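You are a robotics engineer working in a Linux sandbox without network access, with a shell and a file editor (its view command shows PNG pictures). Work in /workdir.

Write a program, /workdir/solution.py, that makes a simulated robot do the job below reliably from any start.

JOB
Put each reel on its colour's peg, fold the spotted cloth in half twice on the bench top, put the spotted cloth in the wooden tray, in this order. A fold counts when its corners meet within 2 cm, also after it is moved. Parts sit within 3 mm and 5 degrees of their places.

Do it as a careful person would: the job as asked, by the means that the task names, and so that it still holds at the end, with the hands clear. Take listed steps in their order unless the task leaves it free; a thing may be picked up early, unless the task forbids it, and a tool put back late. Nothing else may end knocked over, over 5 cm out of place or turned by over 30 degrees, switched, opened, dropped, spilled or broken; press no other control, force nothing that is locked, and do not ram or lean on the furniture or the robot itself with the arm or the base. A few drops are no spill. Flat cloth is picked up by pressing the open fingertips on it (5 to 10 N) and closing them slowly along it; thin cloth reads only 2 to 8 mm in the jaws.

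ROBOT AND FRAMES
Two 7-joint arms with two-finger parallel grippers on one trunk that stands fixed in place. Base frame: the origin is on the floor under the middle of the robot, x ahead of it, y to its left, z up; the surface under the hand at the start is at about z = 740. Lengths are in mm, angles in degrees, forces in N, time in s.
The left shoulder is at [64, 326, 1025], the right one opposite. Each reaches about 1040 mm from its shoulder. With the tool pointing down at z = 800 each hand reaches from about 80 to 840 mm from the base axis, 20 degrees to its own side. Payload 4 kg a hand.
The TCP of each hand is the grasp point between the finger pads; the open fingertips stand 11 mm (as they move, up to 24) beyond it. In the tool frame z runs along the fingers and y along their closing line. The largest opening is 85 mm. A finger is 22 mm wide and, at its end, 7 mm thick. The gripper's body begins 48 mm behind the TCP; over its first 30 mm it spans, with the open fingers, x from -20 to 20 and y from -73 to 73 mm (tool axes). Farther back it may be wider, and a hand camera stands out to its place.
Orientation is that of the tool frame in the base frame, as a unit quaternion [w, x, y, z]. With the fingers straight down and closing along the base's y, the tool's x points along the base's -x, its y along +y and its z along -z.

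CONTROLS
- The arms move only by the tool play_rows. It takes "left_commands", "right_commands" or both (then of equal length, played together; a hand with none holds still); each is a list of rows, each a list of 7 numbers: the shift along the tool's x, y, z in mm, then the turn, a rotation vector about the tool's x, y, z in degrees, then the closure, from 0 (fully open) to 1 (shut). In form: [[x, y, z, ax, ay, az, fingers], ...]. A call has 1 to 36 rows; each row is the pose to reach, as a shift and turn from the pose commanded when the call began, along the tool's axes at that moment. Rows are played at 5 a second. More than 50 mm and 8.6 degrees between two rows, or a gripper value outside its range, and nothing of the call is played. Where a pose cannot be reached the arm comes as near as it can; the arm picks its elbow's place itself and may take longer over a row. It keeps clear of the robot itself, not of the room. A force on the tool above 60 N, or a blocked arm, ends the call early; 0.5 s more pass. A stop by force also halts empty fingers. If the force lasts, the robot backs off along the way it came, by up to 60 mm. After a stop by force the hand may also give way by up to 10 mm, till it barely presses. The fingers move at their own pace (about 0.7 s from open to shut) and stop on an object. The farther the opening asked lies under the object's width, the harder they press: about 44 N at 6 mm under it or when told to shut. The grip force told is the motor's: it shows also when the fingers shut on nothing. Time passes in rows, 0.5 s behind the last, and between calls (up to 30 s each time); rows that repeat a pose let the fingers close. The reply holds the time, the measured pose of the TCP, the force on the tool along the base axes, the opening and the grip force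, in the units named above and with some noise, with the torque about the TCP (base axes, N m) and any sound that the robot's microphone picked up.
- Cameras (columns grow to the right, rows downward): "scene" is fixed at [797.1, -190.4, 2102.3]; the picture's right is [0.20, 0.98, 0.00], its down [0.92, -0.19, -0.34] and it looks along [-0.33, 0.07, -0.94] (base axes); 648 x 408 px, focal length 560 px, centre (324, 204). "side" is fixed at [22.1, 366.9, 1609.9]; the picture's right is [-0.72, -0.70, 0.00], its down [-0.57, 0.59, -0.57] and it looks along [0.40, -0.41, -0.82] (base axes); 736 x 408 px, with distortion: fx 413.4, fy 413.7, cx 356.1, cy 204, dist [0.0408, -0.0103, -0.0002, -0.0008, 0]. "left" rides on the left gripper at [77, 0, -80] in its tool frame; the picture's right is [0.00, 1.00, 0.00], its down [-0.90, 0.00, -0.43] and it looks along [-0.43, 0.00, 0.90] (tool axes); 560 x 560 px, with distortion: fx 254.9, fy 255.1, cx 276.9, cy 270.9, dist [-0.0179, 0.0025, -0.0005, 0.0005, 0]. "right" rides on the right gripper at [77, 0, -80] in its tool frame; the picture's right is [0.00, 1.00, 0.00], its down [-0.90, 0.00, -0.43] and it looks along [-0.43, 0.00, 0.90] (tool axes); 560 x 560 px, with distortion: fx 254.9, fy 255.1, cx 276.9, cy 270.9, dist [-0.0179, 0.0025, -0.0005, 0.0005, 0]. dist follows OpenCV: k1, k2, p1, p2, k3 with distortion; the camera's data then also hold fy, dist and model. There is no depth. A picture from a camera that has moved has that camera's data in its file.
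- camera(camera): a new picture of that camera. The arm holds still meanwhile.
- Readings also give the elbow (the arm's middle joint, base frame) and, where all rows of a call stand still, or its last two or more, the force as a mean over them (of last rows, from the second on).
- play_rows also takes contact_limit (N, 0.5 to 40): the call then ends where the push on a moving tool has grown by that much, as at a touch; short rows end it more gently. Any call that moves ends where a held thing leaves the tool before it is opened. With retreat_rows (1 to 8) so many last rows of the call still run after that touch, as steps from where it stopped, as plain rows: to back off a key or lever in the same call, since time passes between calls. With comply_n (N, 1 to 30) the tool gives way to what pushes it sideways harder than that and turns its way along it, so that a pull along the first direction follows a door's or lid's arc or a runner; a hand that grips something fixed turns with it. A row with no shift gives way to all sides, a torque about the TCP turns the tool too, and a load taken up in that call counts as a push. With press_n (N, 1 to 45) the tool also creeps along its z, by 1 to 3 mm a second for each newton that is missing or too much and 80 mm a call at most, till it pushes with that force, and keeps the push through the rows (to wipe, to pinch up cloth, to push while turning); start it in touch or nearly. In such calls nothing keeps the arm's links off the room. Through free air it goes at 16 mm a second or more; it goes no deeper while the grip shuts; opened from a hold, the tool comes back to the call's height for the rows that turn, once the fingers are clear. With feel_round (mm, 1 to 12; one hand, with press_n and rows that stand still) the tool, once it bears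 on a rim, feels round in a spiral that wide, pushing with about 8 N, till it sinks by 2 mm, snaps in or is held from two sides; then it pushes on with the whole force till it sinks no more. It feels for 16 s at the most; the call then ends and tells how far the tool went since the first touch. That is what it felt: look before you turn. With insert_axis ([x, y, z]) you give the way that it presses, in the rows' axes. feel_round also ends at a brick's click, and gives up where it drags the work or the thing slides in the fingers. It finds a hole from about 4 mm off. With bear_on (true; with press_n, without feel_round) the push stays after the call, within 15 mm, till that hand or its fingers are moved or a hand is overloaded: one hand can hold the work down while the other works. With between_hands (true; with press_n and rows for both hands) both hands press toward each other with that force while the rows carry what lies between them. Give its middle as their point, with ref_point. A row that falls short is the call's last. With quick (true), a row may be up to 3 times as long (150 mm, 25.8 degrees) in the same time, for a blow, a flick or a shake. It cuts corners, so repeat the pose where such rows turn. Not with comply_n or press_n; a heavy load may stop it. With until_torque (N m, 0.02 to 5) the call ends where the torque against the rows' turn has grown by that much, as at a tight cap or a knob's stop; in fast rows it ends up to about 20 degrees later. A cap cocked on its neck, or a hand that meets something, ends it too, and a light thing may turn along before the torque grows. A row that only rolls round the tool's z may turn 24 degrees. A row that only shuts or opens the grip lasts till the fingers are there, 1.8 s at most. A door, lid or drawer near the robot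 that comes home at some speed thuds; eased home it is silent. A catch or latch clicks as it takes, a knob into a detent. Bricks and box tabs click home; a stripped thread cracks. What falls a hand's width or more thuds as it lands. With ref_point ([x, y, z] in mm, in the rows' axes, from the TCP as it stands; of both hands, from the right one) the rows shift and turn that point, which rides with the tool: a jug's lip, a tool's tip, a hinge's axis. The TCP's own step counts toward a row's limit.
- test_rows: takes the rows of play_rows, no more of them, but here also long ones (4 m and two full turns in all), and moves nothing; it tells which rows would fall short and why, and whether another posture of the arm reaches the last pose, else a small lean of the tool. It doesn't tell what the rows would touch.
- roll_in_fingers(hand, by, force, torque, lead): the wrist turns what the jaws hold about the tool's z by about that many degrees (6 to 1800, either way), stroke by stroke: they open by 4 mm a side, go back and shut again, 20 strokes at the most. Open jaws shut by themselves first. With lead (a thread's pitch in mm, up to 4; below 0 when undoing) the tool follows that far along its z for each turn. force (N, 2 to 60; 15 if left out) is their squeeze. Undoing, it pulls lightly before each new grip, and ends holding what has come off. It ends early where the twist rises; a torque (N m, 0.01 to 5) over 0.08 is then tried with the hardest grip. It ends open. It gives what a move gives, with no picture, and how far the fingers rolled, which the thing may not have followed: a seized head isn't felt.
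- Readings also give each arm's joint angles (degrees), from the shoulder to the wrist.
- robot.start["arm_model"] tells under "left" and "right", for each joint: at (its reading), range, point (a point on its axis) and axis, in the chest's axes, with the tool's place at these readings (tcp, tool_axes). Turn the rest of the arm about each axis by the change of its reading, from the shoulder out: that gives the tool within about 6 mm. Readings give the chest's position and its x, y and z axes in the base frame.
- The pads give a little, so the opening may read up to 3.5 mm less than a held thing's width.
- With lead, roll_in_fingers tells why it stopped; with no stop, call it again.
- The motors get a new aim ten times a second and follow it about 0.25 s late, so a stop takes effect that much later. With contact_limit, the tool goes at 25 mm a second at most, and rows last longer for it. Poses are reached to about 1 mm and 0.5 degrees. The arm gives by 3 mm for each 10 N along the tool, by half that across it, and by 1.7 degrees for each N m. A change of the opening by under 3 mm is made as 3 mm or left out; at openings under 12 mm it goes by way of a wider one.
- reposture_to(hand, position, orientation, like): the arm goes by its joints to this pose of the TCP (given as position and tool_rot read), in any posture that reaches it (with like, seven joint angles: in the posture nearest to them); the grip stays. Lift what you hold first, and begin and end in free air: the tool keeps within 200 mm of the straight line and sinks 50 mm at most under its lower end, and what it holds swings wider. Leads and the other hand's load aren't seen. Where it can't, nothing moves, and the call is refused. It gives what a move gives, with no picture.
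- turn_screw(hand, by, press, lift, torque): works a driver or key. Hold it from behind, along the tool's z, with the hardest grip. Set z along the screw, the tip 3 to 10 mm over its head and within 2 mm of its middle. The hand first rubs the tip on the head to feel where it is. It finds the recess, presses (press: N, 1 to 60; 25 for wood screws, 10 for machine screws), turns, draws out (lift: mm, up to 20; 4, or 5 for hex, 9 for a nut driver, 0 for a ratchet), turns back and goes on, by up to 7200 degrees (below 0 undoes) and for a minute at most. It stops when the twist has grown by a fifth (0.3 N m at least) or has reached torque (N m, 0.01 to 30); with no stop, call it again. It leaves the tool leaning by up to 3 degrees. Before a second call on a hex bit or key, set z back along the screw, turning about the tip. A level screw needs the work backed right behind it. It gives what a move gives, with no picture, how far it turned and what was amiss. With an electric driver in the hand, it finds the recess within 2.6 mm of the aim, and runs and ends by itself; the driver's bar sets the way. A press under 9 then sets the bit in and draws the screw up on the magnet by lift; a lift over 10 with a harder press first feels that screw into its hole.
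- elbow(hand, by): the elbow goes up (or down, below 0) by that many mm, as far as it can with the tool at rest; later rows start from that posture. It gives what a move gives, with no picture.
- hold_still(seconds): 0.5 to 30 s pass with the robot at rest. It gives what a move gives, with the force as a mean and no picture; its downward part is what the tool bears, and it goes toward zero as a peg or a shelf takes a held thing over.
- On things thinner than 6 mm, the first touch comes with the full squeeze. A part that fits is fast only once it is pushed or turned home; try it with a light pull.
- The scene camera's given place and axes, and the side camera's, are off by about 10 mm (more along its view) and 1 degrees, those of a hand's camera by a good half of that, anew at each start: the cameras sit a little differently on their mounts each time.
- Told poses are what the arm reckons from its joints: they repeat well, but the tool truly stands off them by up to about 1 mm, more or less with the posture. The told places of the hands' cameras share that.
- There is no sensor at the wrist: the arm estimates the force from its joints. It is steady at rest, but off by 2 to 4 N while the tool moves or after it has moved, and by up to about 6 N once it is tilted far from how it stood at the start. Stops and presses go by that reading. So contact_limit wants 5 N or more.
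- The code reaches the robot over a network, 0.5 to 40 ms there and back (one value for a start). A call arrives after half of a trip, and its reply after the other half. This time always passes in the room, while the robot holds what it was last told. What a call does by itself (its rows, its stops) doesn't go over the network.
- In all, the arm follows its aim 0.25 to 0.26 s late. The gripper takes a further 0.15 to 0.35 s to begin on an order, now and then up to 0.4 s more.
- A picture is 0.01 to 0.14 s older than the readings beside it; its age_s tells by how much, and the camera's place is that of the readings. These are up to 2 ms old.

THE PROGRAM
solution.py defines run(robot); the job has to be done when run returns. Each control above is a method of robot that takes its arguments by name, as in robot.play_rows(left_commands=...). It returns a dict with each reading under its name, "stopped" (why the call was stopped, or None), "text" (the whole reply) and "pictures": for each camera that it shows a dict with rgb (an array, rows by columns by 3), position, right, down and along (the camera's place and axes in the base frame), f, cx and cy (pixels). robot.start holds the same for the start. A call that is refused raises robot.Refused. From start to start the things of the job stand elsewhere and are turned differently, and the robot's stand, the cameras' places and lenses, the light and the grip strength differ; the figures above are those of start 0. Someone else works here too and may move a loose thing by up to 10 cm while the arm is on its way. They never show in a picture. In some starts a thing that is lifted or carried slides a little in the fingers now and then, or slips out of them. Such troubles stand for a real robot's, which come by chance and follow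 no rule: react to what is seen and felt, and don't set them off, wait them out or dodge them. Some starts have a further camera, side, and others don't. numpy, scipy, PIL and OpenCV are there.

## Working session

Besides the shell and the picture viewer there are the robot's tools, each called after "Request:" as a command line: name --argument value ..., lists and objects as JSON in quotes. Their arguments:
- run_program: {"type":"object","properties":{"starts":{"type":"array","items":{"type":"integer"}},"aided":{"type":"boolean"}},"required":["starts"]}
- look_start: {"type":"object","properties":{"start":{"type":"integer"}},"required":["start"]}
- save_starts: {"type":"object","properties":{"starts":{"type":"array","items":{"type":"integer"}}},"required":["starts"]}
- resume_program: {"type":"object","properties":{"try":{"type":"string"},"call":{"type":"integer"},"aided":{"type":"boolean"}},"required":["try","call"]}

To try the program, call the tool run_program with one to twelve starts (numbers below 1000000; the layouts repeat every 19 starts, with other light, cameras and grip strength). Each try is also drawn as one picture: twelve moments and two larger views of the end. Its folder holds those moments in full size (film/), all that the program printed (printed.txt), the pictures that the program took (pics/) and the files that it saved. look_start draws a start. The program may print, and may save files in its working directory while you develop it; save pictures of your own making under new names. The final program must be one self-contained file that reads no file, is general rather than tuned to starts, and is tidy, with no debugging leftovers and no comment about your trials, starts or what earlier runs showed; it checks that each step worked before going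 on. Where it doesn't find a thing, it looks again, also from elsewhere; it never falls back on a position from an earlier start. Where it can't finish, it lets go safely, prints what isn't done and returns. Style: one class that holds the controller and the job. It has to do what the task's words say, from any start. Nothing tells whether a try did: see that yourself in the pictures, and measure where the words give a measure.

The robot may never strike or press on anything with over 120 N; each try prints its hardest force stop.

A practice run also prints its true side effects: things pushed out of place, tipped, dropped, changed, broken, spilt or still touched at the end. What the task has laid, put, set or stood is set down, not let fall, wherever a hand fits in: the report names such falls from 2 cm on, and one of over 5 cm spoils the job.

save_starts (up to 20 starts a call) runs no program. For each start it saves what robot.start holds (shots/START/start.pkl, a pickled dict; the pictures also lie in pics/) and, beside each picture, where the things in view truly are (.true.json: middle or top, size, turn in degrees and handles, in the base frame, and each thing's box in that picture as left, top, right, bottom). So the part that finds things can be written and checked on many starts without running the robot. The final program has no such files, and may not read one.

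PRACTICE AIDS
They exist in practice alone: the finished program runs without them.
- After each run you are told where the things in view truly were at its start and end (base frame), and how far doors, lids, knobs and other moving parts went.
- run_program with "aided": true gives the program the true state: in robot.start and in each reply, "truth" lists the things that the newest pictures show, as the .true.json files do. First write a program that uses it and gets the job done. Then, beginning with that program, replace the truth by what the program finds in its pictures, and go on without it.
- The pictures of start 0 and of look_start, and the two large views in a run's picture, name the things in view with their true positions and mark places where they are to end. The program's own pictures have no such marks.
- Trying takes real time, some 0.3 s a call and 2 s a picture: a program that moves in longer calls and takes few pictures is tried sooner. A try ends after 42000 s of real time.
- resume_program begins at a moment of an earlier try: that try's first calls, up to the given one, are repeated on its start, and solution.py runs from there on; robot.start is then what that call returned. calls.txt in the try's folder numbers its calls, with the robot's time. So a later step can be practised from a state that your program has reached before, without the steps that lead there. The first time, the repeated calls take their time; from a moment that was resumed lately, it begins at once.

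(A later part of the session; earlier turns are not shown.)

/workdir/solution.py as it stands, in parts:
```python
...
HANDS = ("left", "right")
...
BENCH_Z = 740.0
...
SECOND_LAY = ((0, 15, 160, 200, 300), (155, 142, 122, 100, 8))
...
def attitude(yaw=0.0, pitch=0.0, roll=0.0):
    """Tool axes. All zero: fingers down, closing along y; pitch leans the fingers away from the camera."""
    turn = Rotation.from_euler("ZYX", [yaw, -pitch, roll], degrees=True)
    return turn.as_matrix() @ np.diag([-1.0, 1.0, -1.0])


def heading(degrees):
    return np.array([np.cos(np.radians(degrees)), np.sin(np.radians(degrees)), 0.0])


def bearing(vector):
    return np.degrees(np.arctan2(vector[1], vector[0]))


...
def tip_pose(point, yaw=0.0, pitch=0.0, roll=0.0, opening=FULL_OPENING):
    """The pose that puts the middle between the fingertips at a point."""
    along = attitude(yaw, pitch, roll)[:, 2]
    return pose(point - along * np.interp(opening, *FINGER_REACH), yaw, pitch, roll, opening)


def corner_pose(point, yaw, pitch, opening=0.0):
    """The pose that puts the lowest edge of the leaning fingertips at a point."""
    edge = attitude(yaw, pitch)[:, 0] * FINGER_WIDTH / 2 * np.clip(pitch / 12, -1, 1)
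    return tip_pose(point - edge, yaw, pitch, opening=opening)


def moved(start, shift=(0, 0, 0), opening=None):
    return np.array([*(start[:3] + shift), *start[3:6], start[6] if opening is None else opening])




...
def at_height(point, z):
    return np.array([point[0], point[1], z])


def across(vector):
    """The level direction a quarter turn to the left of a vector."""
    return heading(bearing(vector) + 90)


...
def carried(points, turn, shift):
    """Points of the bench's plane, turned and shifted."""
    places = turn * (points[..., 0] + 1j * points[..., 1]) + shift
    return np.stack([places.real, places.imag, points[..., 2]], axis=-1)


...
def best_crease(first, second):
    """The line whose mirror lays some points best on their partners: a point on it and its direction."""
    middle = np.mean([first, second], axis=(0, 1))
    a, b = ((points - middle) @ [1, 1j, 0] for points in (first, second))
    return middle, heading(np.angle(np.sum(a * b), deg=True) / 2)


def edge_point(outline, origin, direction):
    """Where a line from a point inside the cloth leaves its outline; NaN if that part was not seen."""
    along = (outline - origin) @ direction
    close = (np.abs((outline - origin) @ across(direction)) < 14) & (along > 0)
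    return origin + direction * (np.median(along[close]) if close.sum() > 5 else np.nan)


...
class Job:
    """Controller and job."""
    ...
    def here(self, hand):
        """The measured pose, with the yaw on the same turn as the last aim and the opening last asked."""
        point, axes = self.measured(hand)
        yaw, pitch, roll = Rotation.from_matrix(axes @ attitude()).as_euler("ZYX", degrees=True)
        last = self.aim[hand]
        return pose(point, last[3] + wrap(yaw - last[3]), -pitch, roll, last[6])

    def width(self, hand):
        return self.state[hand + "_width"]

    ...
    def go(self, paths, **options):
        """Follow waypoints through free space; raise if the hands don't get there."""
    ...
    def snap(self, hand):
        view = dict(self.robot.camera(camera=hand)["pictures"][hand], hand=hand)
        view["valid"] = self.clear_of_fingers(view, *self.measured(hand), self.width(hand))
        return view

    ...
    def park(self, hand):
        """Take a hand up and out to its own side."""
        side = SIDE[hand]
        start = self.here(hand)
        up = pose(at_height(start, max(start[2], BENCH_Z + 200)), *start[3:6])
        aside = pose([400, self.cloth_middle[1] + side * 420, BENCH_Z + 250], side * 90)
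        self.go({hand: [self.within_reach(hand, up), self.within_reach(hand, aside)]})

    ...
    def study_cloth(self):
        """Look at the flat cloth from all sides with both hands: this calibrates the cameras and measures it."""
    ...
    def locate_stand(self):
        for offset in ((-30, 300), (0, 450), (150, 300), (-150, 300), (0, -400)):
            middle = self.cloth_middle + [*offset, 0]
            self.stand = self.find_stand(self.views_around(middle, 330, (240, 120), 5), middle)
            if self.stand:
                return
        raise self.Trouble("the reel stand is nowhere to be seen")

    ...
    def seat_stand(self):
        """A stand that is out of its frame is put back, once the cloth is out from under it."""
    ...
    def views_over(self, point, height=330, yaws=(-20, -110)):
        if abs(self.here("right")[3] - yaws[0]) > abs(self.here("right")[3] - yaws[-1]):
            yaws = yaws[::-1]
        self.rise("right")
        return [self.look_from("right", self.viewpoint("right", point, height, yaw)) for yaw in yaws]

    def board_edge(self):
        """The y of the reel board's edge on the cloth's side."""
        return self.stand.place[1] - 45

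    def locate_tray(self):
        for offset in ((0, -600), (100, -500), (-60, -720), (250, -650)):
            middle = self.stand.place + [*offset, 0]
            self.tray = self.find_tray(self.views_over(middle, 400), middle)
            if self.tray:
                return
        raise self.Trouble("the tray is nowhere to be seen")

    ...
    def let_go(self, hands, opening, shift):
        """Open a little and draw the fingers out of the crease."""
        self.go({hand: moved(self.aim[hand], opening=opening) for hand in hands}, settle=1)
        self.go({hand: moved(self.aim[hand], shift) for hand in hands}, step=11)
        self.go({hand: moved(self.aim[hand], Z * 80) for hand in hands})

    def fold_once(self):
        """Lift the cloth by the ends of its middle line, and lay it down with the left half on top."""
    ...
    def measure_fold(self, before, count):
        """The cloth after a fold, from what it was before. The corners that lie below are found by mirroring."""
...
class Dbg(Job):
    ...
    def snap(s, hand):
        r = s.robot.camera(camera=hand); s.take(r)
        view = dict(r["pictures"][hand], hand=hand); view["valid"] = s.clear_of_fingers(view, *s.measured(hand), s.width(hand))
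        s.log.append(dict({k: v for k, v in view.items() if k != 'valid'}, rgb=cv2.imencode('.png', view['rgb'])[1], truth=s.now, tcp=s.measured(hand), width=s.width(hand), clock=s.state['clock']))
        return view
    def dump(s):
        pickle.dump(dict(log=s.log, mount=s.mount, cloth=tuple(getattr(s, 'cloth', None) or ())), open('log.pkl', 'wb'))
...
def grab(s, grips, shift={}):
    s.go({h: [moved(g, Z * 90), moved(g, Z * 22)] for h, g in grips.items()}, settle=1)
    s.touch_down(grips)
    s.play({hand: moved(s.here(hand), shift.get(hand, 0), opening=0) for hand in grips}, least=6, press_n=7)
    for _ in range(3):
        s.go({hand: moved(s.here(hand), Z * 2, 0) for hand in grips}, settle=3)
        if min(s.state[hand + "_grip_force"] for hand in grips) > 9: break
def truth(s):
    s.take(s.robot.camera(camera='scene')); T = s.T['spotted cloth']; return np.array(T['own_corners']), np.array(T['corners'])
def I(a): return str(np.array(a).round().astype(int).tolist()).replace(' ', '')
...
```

```bash
cd /workdir && cat src/c_sight.py src/e_survey.py
```

```text
    # ------------------------------------------------------------------ cameras

    def snap(self, hand):
        view = dict(self.robot.camera(camera=hand)["pictures"][hand], hand=hand)
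        view["valid"] = self.clear_of_fingers(view, *self.measured(hand), self.width(hand))
        return view

    def clear_of_fingers(self, view, tcp, axes, opening):
        hidden = np.zeros(view["rgb"].shape[:2], np.uint8)
        inner, tip = opening / 2 - 7, np.interp(opening, *FINGER_REACH) + 5
        edges = ((inner, tip), (inner + 22, tip), (95, -45), (inner - 2, -25))
        for side in (-1, 1):
            finger = np.array([[x, side * y, z] for x in (-17, 17) for y, z in edges])
            pixels = self.project(view, tcp + finger @ axes.T).round().astype(np.int32)
            cv2.fillConvexPoly(hidden, cv2.convexHull(pixels), 1)
        hidden[np.flatnonzero(hidden.any(1))[0] + 130:] = 1
        hidden[[0, 1]] = hidden[:, [0, 1, -2, -1]] = 1
        return hidden == 0

    def look_from(self, hand, target):
        self.go({hand: target}, settle=2)
        return self.snap(hand)

    def lens(self, view):
        """The camera's place and axes, with the error of its mount taken out."""
        shift, turn = np.split(self.mount[view["hand"]], 2)
        axes = np.array([view["right"], view["down"], view["along"]])
        return view["position"] + shift @ axes, Rotation.from_rotvec(turn, degrees=True).as_matrix() @ axes

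    def project(self, view, points):
        place, axes = self.lens(view)
        seen = (points - place) @ axes.T
        x, y = (np.clip(seen[..., i] / np.maximum(seen[..., 2], 1e-3), -2, 2) for i in range(2))
        k1, k2, p1, p2, _ = view["dist"]
        r2 = x * x + y * y
        bend = 1 + k1 * r2 + k2 * r2 * r2
        return np.stack([view["cx"] + view["f"] * (x * bend + 2 * p1 * x * y + p2 * (r2 + 2 * x * x)),
                         view["cy"] + view["fy"] * (y * bend + 2 * p2 * x * y + p1 * (r2 + 2 * y * y))], axis=-1)

    def rays(self, view, pixels):
        matrix = np.array([[view["f"], 0, view["cx"]], [0, view["fy"], view["cy"]], [0, 0, 1]])
        ideal = cv2.undistortPoints(np.array(pixels, float).reshape(-1, 1, 2), matrix, np.array(view["dist"]))[:, 0]
        return unit(np.c_[ideal, np.ones(len(ideal))] @ self.lens(view)[1])

    def on_level(self, view, pixels, z):
        place, rays = self.lens(view)[0], self.rays(view, pixels)
        return place + rays * ((z - place[2]) / rays[:, 2:])

    def colours_at(self, view, points):
        """The colours seen at a grid of points, and which of them are in view and clear of the fingers."""
        u, v = np.moveaxis(self.project(view, points).astype(np.float32), -1, 0)
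        rgb = cv2.remap(view["rgb"].astype(np.float32), u, v, cv2.INTER_LINEAR, borderMode=cv2.BORDER_REPLICATE)
        return rgb, cv2.remap(view["valid"].astype(np.uint8), u, v, cv2.INTER_NEAREST) > 0

    def plan(self, view, middle, half, z):
        """The view as seen from straight above, a pixel a millimetre: its points, colours and valid pixels."""
        x, y = np.mgrid[-half:half, -half:half]
        points = np.stack([x + middle[0], y + middle[1], np.full(x.shape, z)], axis=-1)
        return points, *self.colours_at(view, points)

    def calibrate(self, views):
        """Find how the hand cameras sit on their mounts, from the cloth's spots seen from several sides."""
        known = max((v["spots"] for v in views), key=len)
        tracks = []
        for view in views:
            match = match_spots(known, view["spots"], least=25)
            if match:
                places = np.c_[view["spots"][match[3], :2], np.full(len(match[3]), CLOTH_Z)]
                tracks.append((view, match[2], self.project(view, places)))
        if min(sum(view["hand"] == hand for view, _, _ in tracks) for hand in HANDS) < 3:
            return False
        spot = np.concatenate([track[1] for track in tracks])

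        def scatter(mounts):
            self.mount = dict(zip(HANDS, np.split(mounts, 2)))
            places = np.concatenate([self.on_level(view, pixels, CLOTH_Z)[:, :2] for view, _, pixels in tracks])
            means = np.stack([np.bincount(spot, c)[spot] for c in places.T], axis=1) / np.bincount(spot)[spot, None]
            return np.r_[(places - means).ravel(), mounts * np.tile([0.05] * 3 + [0.5] * 3, 2)]

        mounts = least_squares(scatter, np.zeros(12)).x
        mounts = least_squares(scatter, mounts, loss="cauchy", f_scale=0.3).x
        self.dbg = np.median(np.abs(scatter(mounts)))
        return np.median(np.abs(scatter(mounts))) < 0.6

    # ------------------------------------------------------------------ seeing the cloth

    def find_spots(self, view, middle, half, z=CLOTH_Z):
        """The cloth's spots as x, y and radius; the radius of a brown one is negative."""
        points, rgb, valid = self.plan(view, middle, half, z)
        if valid.sum() < 1000:
            return np.zeros((0, 3))
        tint = blueness(rgb)
        light = rgb.sum(2)
        ground = valid & (light > np.percentile(light[valid], 50))
        tint -= np.percentile(tint[ground], 75)
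        spots = []
        for sign, limit in ((-1, 0.3), (1, 0.35)):
            labels, _ = ndimage.label((sign * tint > limit) | ~valid)
            for index, box in enumerate(ndimage.find_objects(labels), 1):
                blob = labels[box] == index
                if 30 < blob.sum() < 1100 and valid[box][blob].all():
                    places = points[box][blob][:, :2]
                    short, long = np.sqrt(np.linalg.eigvalsh(np.cov(places.T)))
                    if long < 2.2 * short and 4 * np.pi * short * long < 1.15 * blob.sum():
                        spots.append([*places.mean(0), sign * np.sqrt(blob.sum() / np.pi)])
        if len(spots) < 4:
            return np.zeros((0, 3))
        spots = np.array(spots)
        tree = cKDTree(spots[:, :2])
        _, groups = connected_components(tree.sparse_distance_matrix(tree, 48.0))
        return spots[groups == np.bincount(groups).argmax()]

    def outline(self, view, spots, z=CLOTH_Z):
        """The points of the cloth's outline around some of its spots, as far as it is in view."""
        points, rgb, valid = self.plan(view, spots[:, :2].mean(0), 320, z)
        tint = blueness(rgb)
        hull = cv2.convexHull((spots[:, 1::-1] - points[0, 0, 1::-1]).round().astype(np.int32))
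        core = cv2.fillConvexPoly(np.zeros(tint.shape, np.uint8), hull, 1) > 0
        away = ndimage.distance_transform_edt(~core)
        tint -= np.percentile(tint[core & valid], 65)
        plain = ndimage.binary_erosion(valid & (tint > -0.24) & (tint < 0.16), iterations=4)
        cloth = local_level(tint, plain & (away < 6), 25)
        wood = local_level(tint, plain & (away > 40) & (away < 70), 35)
        mask = (tint > (cloth + np.minimum(wood, cloth - 0.05)) / 2) & (tint < 0.3) & (away < 45) | core
        mask = ndimage.binary_opening(ndimage.binary_fill_holes(mask | ~valid & (away < 45)), iterations=2)
        contours, _ = cv2.findContours(mask.astype(np.uint8), cv2.RETR_EXTERNAL, cv2.CHAIN_APPROX_NONE)
        columns, rows = max(contours, key=cv2.contourArea)[:, 0].T
        clear = ndimage.binary_erosion(valid & (away < 45), iterations=4)[rows, columns]
        return points[rows[clear], columns[clear]]

    def corner_of(self, outline, near, directions):
        """Where the two edges meet that leave a corner in about these directions; None if they aren't seen."""
        inward = unit(directions.sum(0))
        outline = outline[np.linalg.norm(outline - near, axis=1) < 70]
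        if len(outline) < 40:
            return None
        tip = outline[np.argmin(outline @ inward)]
        distance = np.linalg.norm(outline - tip, axis=1)
        side = np.argmax((outline - tip) @ directions.T, axis=1)
        edges = [outline[(distance > 4) & (distance < 28) & (side == k)] for k in range(2)]
        if min(map(len, edges)) < 15:
            return None
        origins, lines = map(np.array, zip(*map(fitted_line, edges)))
        if np.abs(np.sum(lines * directions, axis=1)).min() < 0.85:
            return None
        return meeting_point(origins, lines)[0] - 0.7 * inward

    def corner_from(self, views, outlines, near, directions):
        """A corner of the cloth in space, where the views' lines of sight to it meet; NaN if they don't."""
        found = [(self.lens(view)[0], self.corner_of(outline, near, directions)) for view, outline in zip(views, outlines)]
        found = np.array([pair for pair in found if pair[1] is not None])
        while len(found) >= 3:
            corner, misses = meeting_point(found[:, 0], unit(found[:, 1] - found[:, 0]))
            if misses.max() < 2.5:
                return corner
            found = np.delete(found, misses.argmax(), axis=0)
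        return np.full(3, np.nan)

    def learn_cloth(self, views):
        """The flat cloth's spots, outline and corners (near left, near right, far right, far left); or None."""
        for view in views:
            view["spots"] = self.find_spots(view, self.cloth_middle, 300)
        views = [view for view in views if len(view["spots"]) > 25]
        spots = max((view["spots"] for view in views), key=len)
        outlines = [self.outline(view, view["spots"]) for view in views]
        ahead = heading(wrap(cv2.minAreaRect(spots[:, :2].astype(np.float32))[2], 90))
        corners = []
        for a, b in ((-1, 1), (-1, -1), (1, -1), (1, 1)):
            sides = np.array([a * ahead, b * across(ahead)])
            near = at_height(spots[np.argmax(spots[:, :2] @ sides.sum(0)[:2])], CLOTH_Z) + 12 * sides.sum(0)
            corners.append(at_height(self.corner_from(views, outlines, near, -sides), CLOTH_Z))
        corners = whole_corners(np.array(corners))
        return None if corners is None else Cloth(spots, np.concatenate(outlines), corners)

    # ------------------------------------------------------------------ getting to know the bench

    def park(self, hand):
        """Take a hand up and out to its own side."""
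        side = SIDE[hand]
        start = self.here(hand)
        up = pose(at_height(start, max(start[2], BENCH_Z + 200)), *start[3:6])
        aside = pose([400, self.cloth_middle[1] + side * 420, BENCH_Z + 250], side * 90)
        self.go({hand: [self.within_reach(hand, up), self.within_reach(hand, aside)]})

    def find_cloth(self):
        """Set both arms up over the bench and look for the cloth's middle."""
        for hand in HANDS:
            self.reposture(hand, self.viewpoint(hand, (420, 330 * SIDE[hand]), 420, 60 * SIDE[hand]))
        for hand, point in (("right", (480, -230)), ("right", (480, -480)), ("left", (480, 100)), ("left", (480, 400))):
            view = self.look_from(hand, self.viewpoint(hand, point, 430, 60 * SIDE[hand]))
            spots = self.find_spots(view, point, 420)
            if len(spots) > 25:
                return at_height((spots.min(0) + spots.max(0)) / 2, CLOTH_Z)
        raise self.Trouble("the spotted cloth is nowhere to be seen")

    def study_cloth(self):
        """Look at the flat cloth from all sides with both hands: this calibrates the cameras and measures it."""
        for attempt in range(3):
            self.cloth_middle = self.find_cloth()
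            views = []
            for hand in ("right", "left"):
                for yaw, pitch, height, x, y in CLOTH_VIEWS:
                    point = self.cloth_middle + [x, y * SIDE[hand], 0]
                    target = self.viewpoint(hand, point, height + 15 * attempt, yaw * SIDE[hand], pitch)
                    views.append(self.look_from(hand, target))
                    views[-1]["spots"] = self.find_spots(views[-1], self.cloth_middle, 330)
                if hand == "right":
                    self.park(hand)
            self.cloth = self.calibrate(views) and self.learn_cloth(views)
            if self.cloth:
                self.cloth_middle = self.cloth.corners.mean(0)
                return
        raise self.Trouble("the cloth could not be measured")
```

```bash
cd /workdir && cat src/g_cloth.py dev/lib.py dev/x_i.py dev/dbg.py
```

```text
    # ------------------------------------------------------------------ the cloth

    def views_over(self, point, height=330, yaws=(-20, -110)):
        if abs(self.here("right")[3] - yaws[0]) > abs(self.here("right")[3] - yaws[-1]):
            yaws = yaws[::-1]
        self.rise("right")
        return [self.look_from("right", self.viewpoint("right", point, height, yaw)) for yaw in yaws]

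    def board_edge(self):
        """The y of the reel board's edge on the cloth's side."""
        return self.stand.place[1] - 45

    def locate_tray(self):
        for offset in ((0, -600), (100, -500), (-60, -720), (250, -650)):
            middle = self.stand.place + [*offset, 0]
            self.tray = self.find_tray(self.views_over(middle, 400), middle)
            if self.tray:
                return
        raise self.Trouble("the tray is nowhere to be seen")

    def top_layer(self, known, views, z):
        """The spots in view, and the known cloth laid so that its own spots cover them."""
        seen = max((self.find_spots(view, self.cloth_middle, 330, z) for view in views), key=len)
        match = match_spots(known.spots, seen)
        if not match:
            raise self.Trouble("the cloth's spots are not recognised")
        return seen[match[3]], Cloth(*(carried(points, *match[:2]) for points in known))

    def leaning(self, hand, point, yaw):
        """The pose with the shut fingertips at a point, leaning toward the shoulder as far as the reach asks."""
        poses = [tip_pose(point, yaw, 0, -SIDE[hand] * roll, 0) for roll in range(0, 41, 2)]
        return next((p for p in poses if np.linalg.norm(self.stretch(hand, p)) < 700), poses[-1])

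    def touch_down(self, grips):
        self.go({hand: moved(grip, Z * 4) for hand, grip in grips.items()}, step=6)
        self.play({hand: self.here(hand) for hand in grips}, least=6, press_n=7)

    def pinch(self, spots, grips, z):
        """Pinch the cloth up at poses that go with these spots. Gives the poses, corrected by a close look."""
        self.go({hand: [pose(at_height(grip, CARRY_Z + 40), *grip[3:6]), moved(grip, Z * 60, FULL_OPENING)]
                 for hand, grip in grips.items()}, settle=2)
        grips = dict(grips)
        for hand, grip in grips.items():
            match = match_spots(spots, self.find_spots(self.snap(hand), grip, 150, z), least=6)
            place = carried(grip[:3], *match[:2]) if match else np.inf
            self.note("close", hand, place - grip[:3], match)
            if np.linalg.norm(place - grip[:3]) > 15:
                raise self.Trouble("the cloth is not where it was")
            grips[hand] = pose(place, *grip[3:])
        self.go({hand: moved(grip, Z * 22) for hand, grip in grips.items()}, settle=1)
        self.touch_down(grips)
        self.play({hand: moved(self.here(hand), opening=0) for hand in grips}, least=5, press_n=7)
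        for _ in range(3):
            self.go({hand: moved(self.here(hand), Z * 2, 0) for hand in grips}, settle=3)
            if min(self.state[hand + "_grip_force"] for hand in grips) > 9:
                break
        self.check_hold(grips)
        return grips

    def check_hold(self, hands):
        self.note("hold", [self.width(hand) for hand in hands])
        if min(map(self.width, hands)) < 1.2:
            raise self.Trouble("the cloth is not in the fingers")

    def let_go(self, hands, opening, shift):
        """Open a little and draw the fingers out of the crease."""
        self.go({hand: moved(self.aim[hand], opening=opening) for hand in hands}, settle=1)
        self.go({hand: moved(self.aim[hand], shift) for hand in hands}, step=11)
        self.go({hand: moved(self.aim[hand], Z * 80) for hand in hands})

    def fold_once(self):
        """Lift the cloth by the ends of its middle line, and lay it down with the left half on top."""
        _, cloth = self.top_layer(self.cloth, self.views_over(self.cloth_middle), CLOTH_Z)
        middle, ahead = best_crease(cloth.corners[[0, 3]], cloth.corners[[1, 2]])
        middle = at_height(middle - FIRST_BIAS * across(ahead), BENCH_Z)
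        ends = [edge_point(cloth.outline, middle, way) - FIRST_INSET * way for way in (-ahead, ahead)]
        grips = {hand: tip_pose(end, bearing(ahead), opening=FIRST_OPENING) for hand, end in zip(HANDS, ends)}
        grips = self.pinch(cloth.spots, grips, CLOTH_Z)
        near, far = (at_height(grips[hand], BENCH_Z) for hand in HANDS)
        middle, half, yaw = (near + far) / 2, np.linalg.norm(far - near) / 2, bearing(far - near)
        start = np.array([max(self.stand.place[0] - 25, 420), self.board_edge() - 25, BENCH_Z])

        def follow(way, **options):
            self.go({hand: [self.leaning(hand, point - SIDE[hand] * half * heading(yaw), yaw) for point, yaw in way]
                     for hand in HANDS}, **options)
            self.check_hold(HANDS)

        top = FIRST_LAY[1][0]
        follow([(middle + Z * z, yaw) for z in (40, top)], step=18)
        follow([(middle + (start - middle) * t + Z * (top + 12 * min(1, 3 * t)), yaw * (1 - t))
                for t in np.linspace(0.2, 1, 5)], step=25, settle=3)
        follow([(start - Y * d + Z * np.interp(d, *FIRST_LAY), 0) for d in np.linspace(0, FIRST_LAY[0][-1], 22)], step=30)
        self.let_go(HANDS, 16, Z * 32 - Y * 15)
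        self.cloth_middle = start - Y * (FIRST_LAY[0][-1] - 80)

    def crease_of(self, outline, origin, way):
        """The line that touches the folded cloth's edge from outside, in about a direction from its middle."""
        points = outline[unit(outline - origin) @ way > 0.3] - origin
        if len(points) < 60:
            raise self.Trouble("the cloth's crease is not to be seen")
        normals = np.array([heading(bearing(way) + angle) for angle in np.arange(-12, 12, 0.2)])
        depths = np.percentile(points @ normals.T, 95, axis=0)
        return origin + normals[depths.argmin()] * depths.min(), across(normals[depths.argmin()])

    def measure_fold(self, before, count):
        """The cloth after a fold, from what it was before. The corners that lie below are found by mirroring."""
        self.park("left")
        z = LAYER_Z[count]
        views = self.views_over(self.cloth_middle, 260)
        spots, top = self.top_layer(before, views, z)
        outline = np.concatenate([self.outline(view, spots, z) for view in views])
        self.cloth_middle = at_height(spots.mean(0), z)
        corners = top.corners.copy()
        ahead = unit(corners[3] - corners[0])
        below, way = ([1, 2], -across(ahead)) if count == 1 else ([0, 1], -ahead)
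        self.crease = self.crease_of(outline, self.cloth_middle, way)
        corners[below] = mirrored(corners[below], *self.crease)
        self.note("folds", count, corners, top)
        return Cloth(spots, outline, corners)

    def fold_again(self):
        """Lift the strip by the middles of its long edges, and lay it down with the far half on top."""
        strip = self.strip = self.measure_fold(self.cloth, 1)
        middle, left = best_crease(strip.corners[[0, 1]], strip.corners[[3, 2]])
        left = heading(bearing(left * np.sign(left[1])) + SECOND_TWIST)
        middle = at_height(middle - 90 * left - SECOND_BIAS * across(left), BENCH_Z)
        yaw = bearing(left)
        ends = {"left": edge_point(strip.outline, middle, left) - SECOND_INSET * left,
                "right": edge_point(strip.outline, middle, -left) + 4 * left}
        self.note("ends", strip, middle, left)
        grips = {"left": corner_pose(ends["left"], yaw, -SECOND_TILT, SECOND_OPENING),
                 "right": corner_pose(ends["right"], yaw - 180, -12, SECOND_OPENING)}
        taken = self.pinch(strip.spots, grips, LAYER_Z[1])
        ends = {hand: ends[hand] + taken[hand][:3] - grips[hand][:3] for hand in HANDS}
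        middle, half = (ends["left"] + ends["right"]) / 2, np.linalg.norm(ends["left"] - ends["right"]) / 2
        x = max(np.clip(self.tray.place[0] - 80, 330, max(385, self.tray.place[0] - 110)), self.stand.place[0] - 160)
        start = np.array([x + SECOND_LAY[0][-1], self.board_edge() - 40 - half, BENCH_Z])

        def follow(way, **options):
            self.go({"left": [corner_pose(point + half * heading(yaw), yaw, -SECOND_TILT) for point, yaw in way],
                     "right": [corner_pose(point - half * heading(yaw), yaw - 180, -12) for point, yaw in way]}, **options)
            self.check_hold(HANDS)

        top = SECOND_LAY[1][0]
        follow([(middle + Z * top, bearing(ends["left"] - ends["right"]))], step=15, settle=3)
        follow([(start + Z * (top + 3), 90)], step=25, settle=3)
        follow([(start - X * d + Z * np.interp(d, *SECOND_LAY), 90) for d in np.linspace(15, SECOND_LAY[0][-1], 20)], step=30)
        self.let_go(HANDS, 22, Z * 37 - X * 25)
        self.cloth_middle = start - X * (SECOND_LAY[0][-1] - 65)

    def lay_in_tray(self):
        """Take the packet by its last crease and trail it, crease first, over the rim into the tray."""
        self.park("left")
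        self.locate_tray()
        packet = self.measure_fold(self.strip, 2)
        crease, along = self.crease
        along = along * np.sign(along[1])
        sides = [edge_point(packet.outline, crease - 40 * across(along), way) for way in (along, -along)]
        point = at_height(crease + along * ((np.mean(sides, axis=0) - crease) @ along) - 16 * across(along), BENCH_Z)
        yaw = bearing(along) - 180
        self.pinch(packet.spots, {"right": tip_pose(point, yaw, opening=48)}, LAYER_Z[2])
        goal_yaw = bearing(self.tray.turn.apply(X))
        goal, back = at_height(self.tray.place, BENCH_Z) - 72 * heading(goal_yaw + 90), heading(goal_yaw + 90)
        middle, entry = point + 60 * heading(yaw + 90), goal + 290 * back
        turns = [(middle + (entry - middle) * t, yaw + (goal_yaw - yaw) * t) for t in np.linspace(0, 1, 5)]
        way = [tip_pose(place - 60 * heading(yaw + 90) + Z * 25, yaw, opening=0) for place, yaw in turns]
        way += [tip_pose(goal + d * back + Z * z, goal_yaw, opening=0) for d, z in ((215, 38), (95, 38), (0, 10))]
        self.go({"right": way}, step=15, turn=5)
        self.check_hold(["right"])
        self.let_go(["right"], 24, Z * 35 - 12 * back)
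        self.cloth_middle = self.tray.place
def setup(robot, w=85):
    s = Dbg(robot); s.aim['left'] = pose([0,0,0], 90, opening=w); s.aim['right'] = pose([0,0,0], -90, opening=w); s.note = lambda *a: None
    for h in HANDS: s.aim[h] = s.here(h)
    def st(tag):
        s.take(robot.camera(camera='scene')); T = s.T['spotted cloth']; C = np.array(T['own_corners']).astype(int)
        g = max(np.linalg.norm(a - b) for a, b in combinations(C, 2))
        print(tag, round(g), str((C[[0, 2, 3]] - C[1]).tolist()).replace(' ', ''), C[1], int(T['top_z'] - 740)); return C, np.array(T['corners'])
    return s, st
def top(s, C, back=(60, -70)):
    s.go({'left': [moved(s.here('left'), Z * 60), pose([450, 200, 1000], 90)]})
    s.rise('right'); s.look_from('right', s.viewpoint('right', C[1] + [*back, 0], 190, -90))
def holder(s):
    def tip(h):
        p, R = s.measured(h); return p + R[:, 2] * 24 - R[:, 0] * 11
    ends = {h: at_height(tip(h), 740) for h in HANDS}
    middle, half = (ends["left"] + ends["right"]) / 2, np.linalg.norm(ends["left"] - ends["right"]) / 2
    def follow(way, spread=0, **options):
        s.go({"left": [corner_pose(point + (half + spread) * heading(yaw), yaw, -SECOND_TILT) for point, yaw in way],
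              "right": [corner_pose(point - half * heading(yaw), yaw - 180, -12) for point, yaw in way]}, **options)
    return middle, half, bearing(ends["left"] - ends["right"]), follow
def grab(s, grips, shift={}):
    s.go({h: [moved(g, Z * 90), moved(g, Z * 22)] for h, g in grips.items()}, settle=1)
    s.touch_down(grips)
    s.play({hand: moved(s.here(hand), shift.get(hand, 0), opening=0) for hand in grips}, least=6, press_n=7)
    for _ in range(3):
        s.go({hand: moved(s.here(hand), Z * 2, 0) for hand in grips}, settle=3)
        if min(s.state[hand + "_grip_force"] for hand in grips) > 9: break
def truth(s):
    s.take(s.robot.camera(camera='scene')); T = s.T['spotted cloth']; return np.array(T['own_corners']), np.array(T['corners'])
def I(a): return str(np.array(a).round().astype(int).tolist()).replace(' ', '')
def restore(s):
    s.mount = {h: np.array(m) for h, m in EMB['mount'].items()}; s.cloth = Cloth(*map(np.array, EMB['cloth'])); s.reels = {}
    s.stand = Part(np.array(EMB['stand']), Rotation.identity(), 0, 0); s.tray = Part(np.array(EMB['tray']), Rotation.identity(), 0, 0)
    s.take(s.robot.camera(camera='scene')); s.cloth_middle = np.array(s.T['spotted cloth']['centre'])
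P = dict(B=3, RB=6, IN=5, T=-4, W=40, RT=30, RIN=0, SPREAD=0)
def run(robot):
    s, st = setup(robot); restore(s); globals().update(P)
    try:
        strip = s.strip = s.measure_fold(s.cloth, 1); C, _ = truth(s)
        middle, left = best_crease(C[[0, 1]], C[[3, 2]]); left = left * np.sign(left[1]); ahead = -across(left); yaw = bearing(left)
        middle = at_height(middle - 90 * left, 740)
        a = edge_point(strip.outline, middle + B * ahead, left) - IN * left; b = edge_point(strip.outline, middle + RB * ahead, -left) + RIN * left
        def L(p, yaw, w=0): return corner_pose(p, yaw, -T, w) if T > 0 else tip_pose(p + heading(yaw) * 11, yaw, -T, 0, w)
        def R(p, yaw, w=0): return corner_pose(p, yaw - 180, -RT, w)
        grips = {'left': L(a, yaw, W), 'right': R(b, yaw, 40)}
        s.go({'right': moved(grips['right'], Z * 100)})
        grab(s, grips); st(f"pinched {s.width('left')} {s.width('right')}"); s.snap('left')
        middle, half = (a + b) / 2, np.linalg.norm(a - b) / 2 + SPREAD
        def follow(way, **k): s.go({'left': [L(p + half * heading(y), y) for p, y in way], 'right': [R(p - half * heading(y), y) for p, y in way]}, **k)
        start = np.array([620, -25 - half, 740.]); topz = SECOND_LAY[1][0]
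        follow([(middle + Z * topz, bearing(a - b))], step=15, settle=3); st(f"hang {s.width('left')}"); s.snap('left')
        follow([(start + Z * (topz + 3), 90)], step=25, settle=3)
        follow([(start - X * d + Z * np.interp(d, *SECOND_LAY), 90) for d in np.linspace(15, SECOND_LAY[0][-1], 20)], step=30); st('laid'); s.snap('left')
        s.let_go(HANDS, 22, Z * 37 - X * 25); C, _ = st('end'); top(s, C, (-70, -70))
    finally: s.dump()
import pickle, time
np.set_printoptions(precision=1, suppress=True, linewidth=200)
class Dbg(Job):
    "logs pictures and compares with the truth"
    def __init__(s, robot):
        if 'arm_model' not in robot.start: robot.start['arm_model'] = {h: {'point': [0, [60, 330 * SIDE[h], 0]]} for h in HANDS}
        super().__init__(robot); s.T = {}; s.log = []; s.take(robot.start)
    def take(s, r):
        s.now = {t['name'].replace(' waxed thread reel', ''): t for t in r.get('truth') or []}; s.T.update(s.now)
    def snap(s, hand):
        r = s.robot.camera(camera=hand); s.take(r)
        view = dict(r["pictures"][hand], hand=hand); view["valid"] = s.clear_of_fingers(view, *s.measured(hand), s.width(hand))
        s.log.append(dict({k: v for k, v in view.items() if k != 'valid'}, rgb=cv2.imencode('.png', view['rgb'])[1], truth=s.now, tcp=s.measured(hand), width=s.width(hand), clock=s.state['clock']))
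        return view
    def dump(s):
        pickle.dump(dict(log=s.log, mount=s.mount, cloth=tuple(getattr(s, 'cloth', None) or ())), open('log.pkl', 'wb'))
    def err(s, c, part):
        if part is None: return 'NONE'
        if c not in s.T: return str(part.place)
        return f"{part.place - s.T[c]['centre']} {np.degrees(np.arccos(min(1,abs(part.turn.apply(Z)[2])))):.0f}/{s.T[c]['tilt']} {part.fit:.2f}"
```

```bash
cd /workdir && cat dev/x_fold.py dev/keys.py mk.sh dev/all.py dev/pk.py; ls runs | tail -5; tail -3 runs/056_start3/calls.txt | cut -c1-200
```

```text
class Exp(Dbg):
    def gaps(s):
        C = np.array(s.T['spotted cloth']['own_corners']); d = lambda i, j: int(round(np.linalg.norm(C[i] - C[j])))
        return C, [d(0, 1), d(2, 3), d(0, 3), d(1, 2), d(0, 2), d(1, 3)]
    def measure_fold(s, before, count):
        c = super().measure_fold(before, count)
        return c._replace(corners=s.gaps()[0]) if TRUE else c
    def note(s, tag, *x):
        i = lambda a: str(a[..., :2].round().astype(int).tolist()).replace(' ', '')
        if tag == 'hold':
            w = '/'.join(map(str, x[0]))
            if w != getattr(s, 'lastw', None): print(w, end=' ')
            s.lastw = w
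        elif tag == 'ends':
            strip, m, left = x
            print('prot', np.array([(edge_point(strip.outline, m + d * across(left), left) - edge_point(s.top.outline, m + d * across(left), left)) @ left for d in (23, -23)]), end=' ')
        elif tag == 'folds':
            C, g = s.gaps(); s.top = x[2]
            print('\nF', x[0], g[:2] if x[0] == 1 else (max(g), int(s.T['spotted cloth']['top_z'] - 740)), 't-b', i(C[[0, 3]] - C[[1, 2]]), *(['f-n', i(C[[3, 2]] - C[[0, 1]])] if x[0] == 2 else ['e', ((x[1] - C).mean(0))[:2]]), end=' ')
def run(robot):
    s = Exp(robot); s.reels = {}
    key = round(float(np.dot(robot.start['pictures']['scene']['position'], [1, 3, 7])), 1)
    v = VARIANTS[KEYS.get(key, 0) % len(VARIANTS)]; print(*v.values(), '|', end=' '); globals().update({ALIAS.get(k, k): x for k, x in v.items()})
    try:
        s.study_cloth(); s.locate_stand(); s.seat_stand(); s.park('left'); s.locate_tray()
        s.fold_once(); s.fold_again()
        if TRAY: s.lay_in_tray()
        s.measure_fold(s.strip, 2)
        if TRAY: print('DONE', (np.array(s.T['spotted cloth']['own_corners']) - s.T['wooden tray']['centre']).astype(int).tolist())
    except Job.Trouble as e:
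        print('TROUBLE', e)
    finally: s.dump()
ALIAS = dict(B='SECOND_BIAS', T='SECOND_TWIST', TILT='SECOND_TILT', I='SECOND_INSET', W='SECOND_OPENING')
KEYS = {}; TRUE = False
TRAY = False; VARIANTS = [{}]
import sys,pickle,numpy as np
print('KEYS =',{round(float(np.dot(pickle.load(open(f'/workdir/shots/{n}/start.pkl','rb'))['pictures']['scene']['position'],[1,3,7])),1):i for i,n in enumerate(sys.argv[1:])})
#!/bin/bash
# usage: mk.sh experiment [extra python]
cd /workdir; cat src/*.py dev/dbg.py dev/lib.py dev/$1.py > solution.py; echo "$2" >> solution.py; python3 -m py_compile solution.py
import sys; sys.path.insert(0,'/workdir/dev')
from off import *
from mont import mont
ims=[v['rgb'][60:460,80:480,::-1].copy() for n,s,L in logs(sys.argv[1]) for v in L]
if len(sys.argv)>2: ims=[ims[i] for i in eval(sys.argv[2])]
mont(ims,'/workdir/view/a.png',4,1)
import sys; sys.path.insert(0,'/workdir/dev')
from off import *
from mont import mont
def over(s,v,half=115,sc=2.0):
    C=np.array(v['truth']['spotted cloth']['own_corners']); m=np.array(v['truth']['spotted cloth']['centre'])
    P,rgb,valid=s.plan(v,m,half,m[2]); im=cv2.resize(((rgb-30)*1.45).clip(0,255).astype(np.uint8)[:,:,::-1],None,fx=sc,fy=sc,interpolation=cv2.INTER_CUBIC)
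    px=lambda p:tuple(((p[1::-1]-P[0,0,1::-1]+.5)*sc).astype(int).tolist())
    for k,p in enumerate(C): cv2.putText(im,str(k),px(p),0,0.4,(255,0,0),1); cv2.circle(im,px(p),1,(255,0,0),-1)
    return im
ims=[]
for n,s,L in logs(sys.argv[1]):
    ims+=[over(s,L[i]) for i in (eval(sys.argv[2]) if len(sys.argv)>2 else range(len(L))) if -len(L)<=i<len(L)]
mont(ims,'/workdir/view/a.png',4,1)
052_start3
053_start3
054_start3
055_start3
056_start3
95 157.3 s play_rows
96 159.2 s play_rows
97 159.3 s camera
```

```bash
cd /workdir && cat > dev/x_j.py <<'EOF'
P = dict(B=3, RB=6, IN=5, T=-4, W=40, RW=40, RT=30, RIN=0, SPREAD=0, LROLL=0, RROLL=0, TI=20, TO=8, TY=0, TR=True)
def gaps(s, turn=0):
    C = truth(s)[0]; g = max(np.linalg.norm(a - b) for a, b in combinations(C, 2))
    D = carried(C[[0, 2, 3]] - C[1], np.exp(-1j * np.radians(turn)), 0)[:, :2]
    return f"G{g:.0f} {I(D)} h{s.T['spotted cloth']['top_z'] - 740:.0f}"
def fold2(s):
    strip = s.strip = s.measure_fold(s.cloth, 1); C, _ = truth(s); print('F1', I((C[[0, 3]] - C[[1, 2]])[:, :2]), end=' ')
    middle, left = best_crease(C[[0, 1]], C[[3, 2]]); left = left * np.sign(left[1]); ahead = -across(left); yaw = bearing(left)
    middle = at_height(middle - 90 * left, 740)
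    a = edge_point(strip.outline, middle + B * ahead, left) - IN * left; b = edge_point(strip.outline, middle + RB * ahead, -left) + RIN * left
    def L(p, yaw, w=0, r=0): return tip_pose(p + heading(yaw) * 11, yaw, -T, r, w)
    def R(p, yaw, w=0, r=0):
        q = tip_pose(p - attitude(yaw - 180, -RT, r)[:, 0] * -11, yaw - 180, -RT, r, w); return q
    grips = {'left': L(a, yaw, W), 'right': R(b, yaw, RW)}
    s.go({'right': moved(grips['right'], Z * 100)})
    grab(s, grips); print('w', s.width('left'), s.width('right'), end=' '); s.snap('left')
    middle, half = (a + b) / 2, np.linalg.norm(a - b) / 2 + SPREAD
    def follow(way, **k): s.go({'left': [L(p + half * heading(y), y, 0, LROLL * t) for p, y, t in way], 'right': [R(p - half * heading(y), y, 0, RROLL * t) for p, y, t in way]}, **k)
    x = max(np.clip(s.tray.place[0] - 80, 330, max(385, s.tray.place[0] - 110)), s.stand.place[0] - 160)
    start = np.array([x + SECOND_LAY[0][-1], s.board_edge() - 40 - half, BENCH_Z]); topz = SECOND_LAY[1][0]
    follow([(middle + Z * topz, bearing(a - b), 0)], step=15, settle=3); print('hang', gaps(s, bearing(a - b) - 90), end=' '); s.snap('left')
    follow([(start + Z * (topz + 3), 90, 0)], step=25, settle=3)
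    follow([(start - X * d + Z * np.interp(d, *SECOND_LAY), 90, np.clip((d - 200) / 100, 0, 1)) for d in np.linspace(15, SECOND_LAY[0][-1], 20)], step=30)
    s.let_go(HANDS, 22, Z * 37 - X * 25); print('\nF2', gaps(s), end=' ')
    s.cloth_middle = start - X * (SECOND_LAY[0][-1] - 65)
def transfer(s):
    packet = s.measure_fold(s.strip, 2)
    crease, along = s.crease; along = along * np.sign(along[1]); back = -across(along)
    sides = [edge_point(packet.outline, crease + 40 * back, way) for way in (along, -along)]
    point = at_height(crease + along * ((np.mean(sides, axis=0) - crease) @ along + TY), BENCH_Z)
    yaw = bearing(along) - 180
    grab(s, {'right': tip_pose(point + back * (TI - TO) / 2, yaw, opening=TI + TO)}, {'right': back * (TI + TO) / 2}); print('w', s.width('right'), end=' '); s.snap('right')
    point = at_height(s.here('right'), BENCH_Z)
    goal_yaw = bearing(s.tray.turn.apply(X)); back = heading(goal_yaw + 90)
    goal = at_height(s.tray.place, BENCH_Z) - (75 - TI) * back + TY * heading(goal_yaw + 180)
    middle, entry = point + 60 * heading(yaw + 90), goal + 290 * back
    turns = [(middle + (entry - middle) * t, yaw + (goal_yaw - yaw) * t) for t in np.linspace(0, 1, 5)]
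    s.go({'right': [tip_pose(place - 60 * heading(y + 90) + Z * 30, y, opening=0) for place, y in turns]}, step=15, turn=5); print('mid', gaps(s, goal_yaw + 90), end=' ')
    s.go({'right': [tip_pose(goal + d * back + Z * z, goal_yaw, opening=0) for d, z in ((215, 55), (95, 55), (0, 12))]}, step=15, turn=5)
    s.let_go(['right'], 24, Z * 35 - 12 * back); print('\nTR', gaps(s, goal_yaw + 90), I(np.array(s.T['spotted cloth']['centre']) - s.tray.place))
    s.views_over(s.tray.place, 230, (-90,))
def run(robot):
    s = Dbg(robot); s.reels = {}; s.note = lambda *a: None; globals().update(P)
    key = round(float(np.dot(robot.start['pictures']['scene']['position'], [1, 3, 7])), 1)
    v = VARIANTS[KEYS.get(key, 0) % len(VARIANTS)]; print(str(v).replace("'", '').replace(' ', ''), end=' '); globals().update(v)
    try:
        s.study_cloth(); s.locate_stand(); s.seat_stand(); s.park('left'); s.locate_tray()
        s.fold_once(); fold2(s)
        if TR: transfer(s)
    except Job.Trouble as e: print('TROUBLE', e)
    finally: s.dump()
EOF
./mk.sh x_j "$(python3 dev/keys.py 0 1 2 3 4 5 6 7 8 10)
VARIANTS=[dict(TI=14),dict(TI=20),dict(TI=28),dict(RIN=25,RT=35,TI=14,TO=4),dict(RB=-8,RIN=25,RT=35,TI=20,TO=20),dict(RB=-8,TI=20,TY=-40),dict(RB=-1,TI=20,TY=40),dict(RB=-1,RW=75,TI=10),dict(RB=-1,RIN=40,RT=40,TI=35),dict(LROLL=-30,RROLL=-30,TI=20)]"; python3 - <<'EOF'
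import sys; sys.argv=['x']
exec(open('/workdir/solution.py').read())
print(corner_pose(np.zeros(3),-90,-30,40), tip_pose(-attitude(-90,-30)[:,0]*-11,-90,-30,0,40))
print(attitude(90,4,-30)[:,2], attitude(-90,-30,-30)[:,2])
EOF
```

```text
[  0.   -1.5  24.6 -90.  -30.    0.   40. ] [  0.   -1.5  24.6 -90.  -30.    0.   40. ]
[ 0.5  0.1 -0.9] [-0.5  0.4 -0.8]
```

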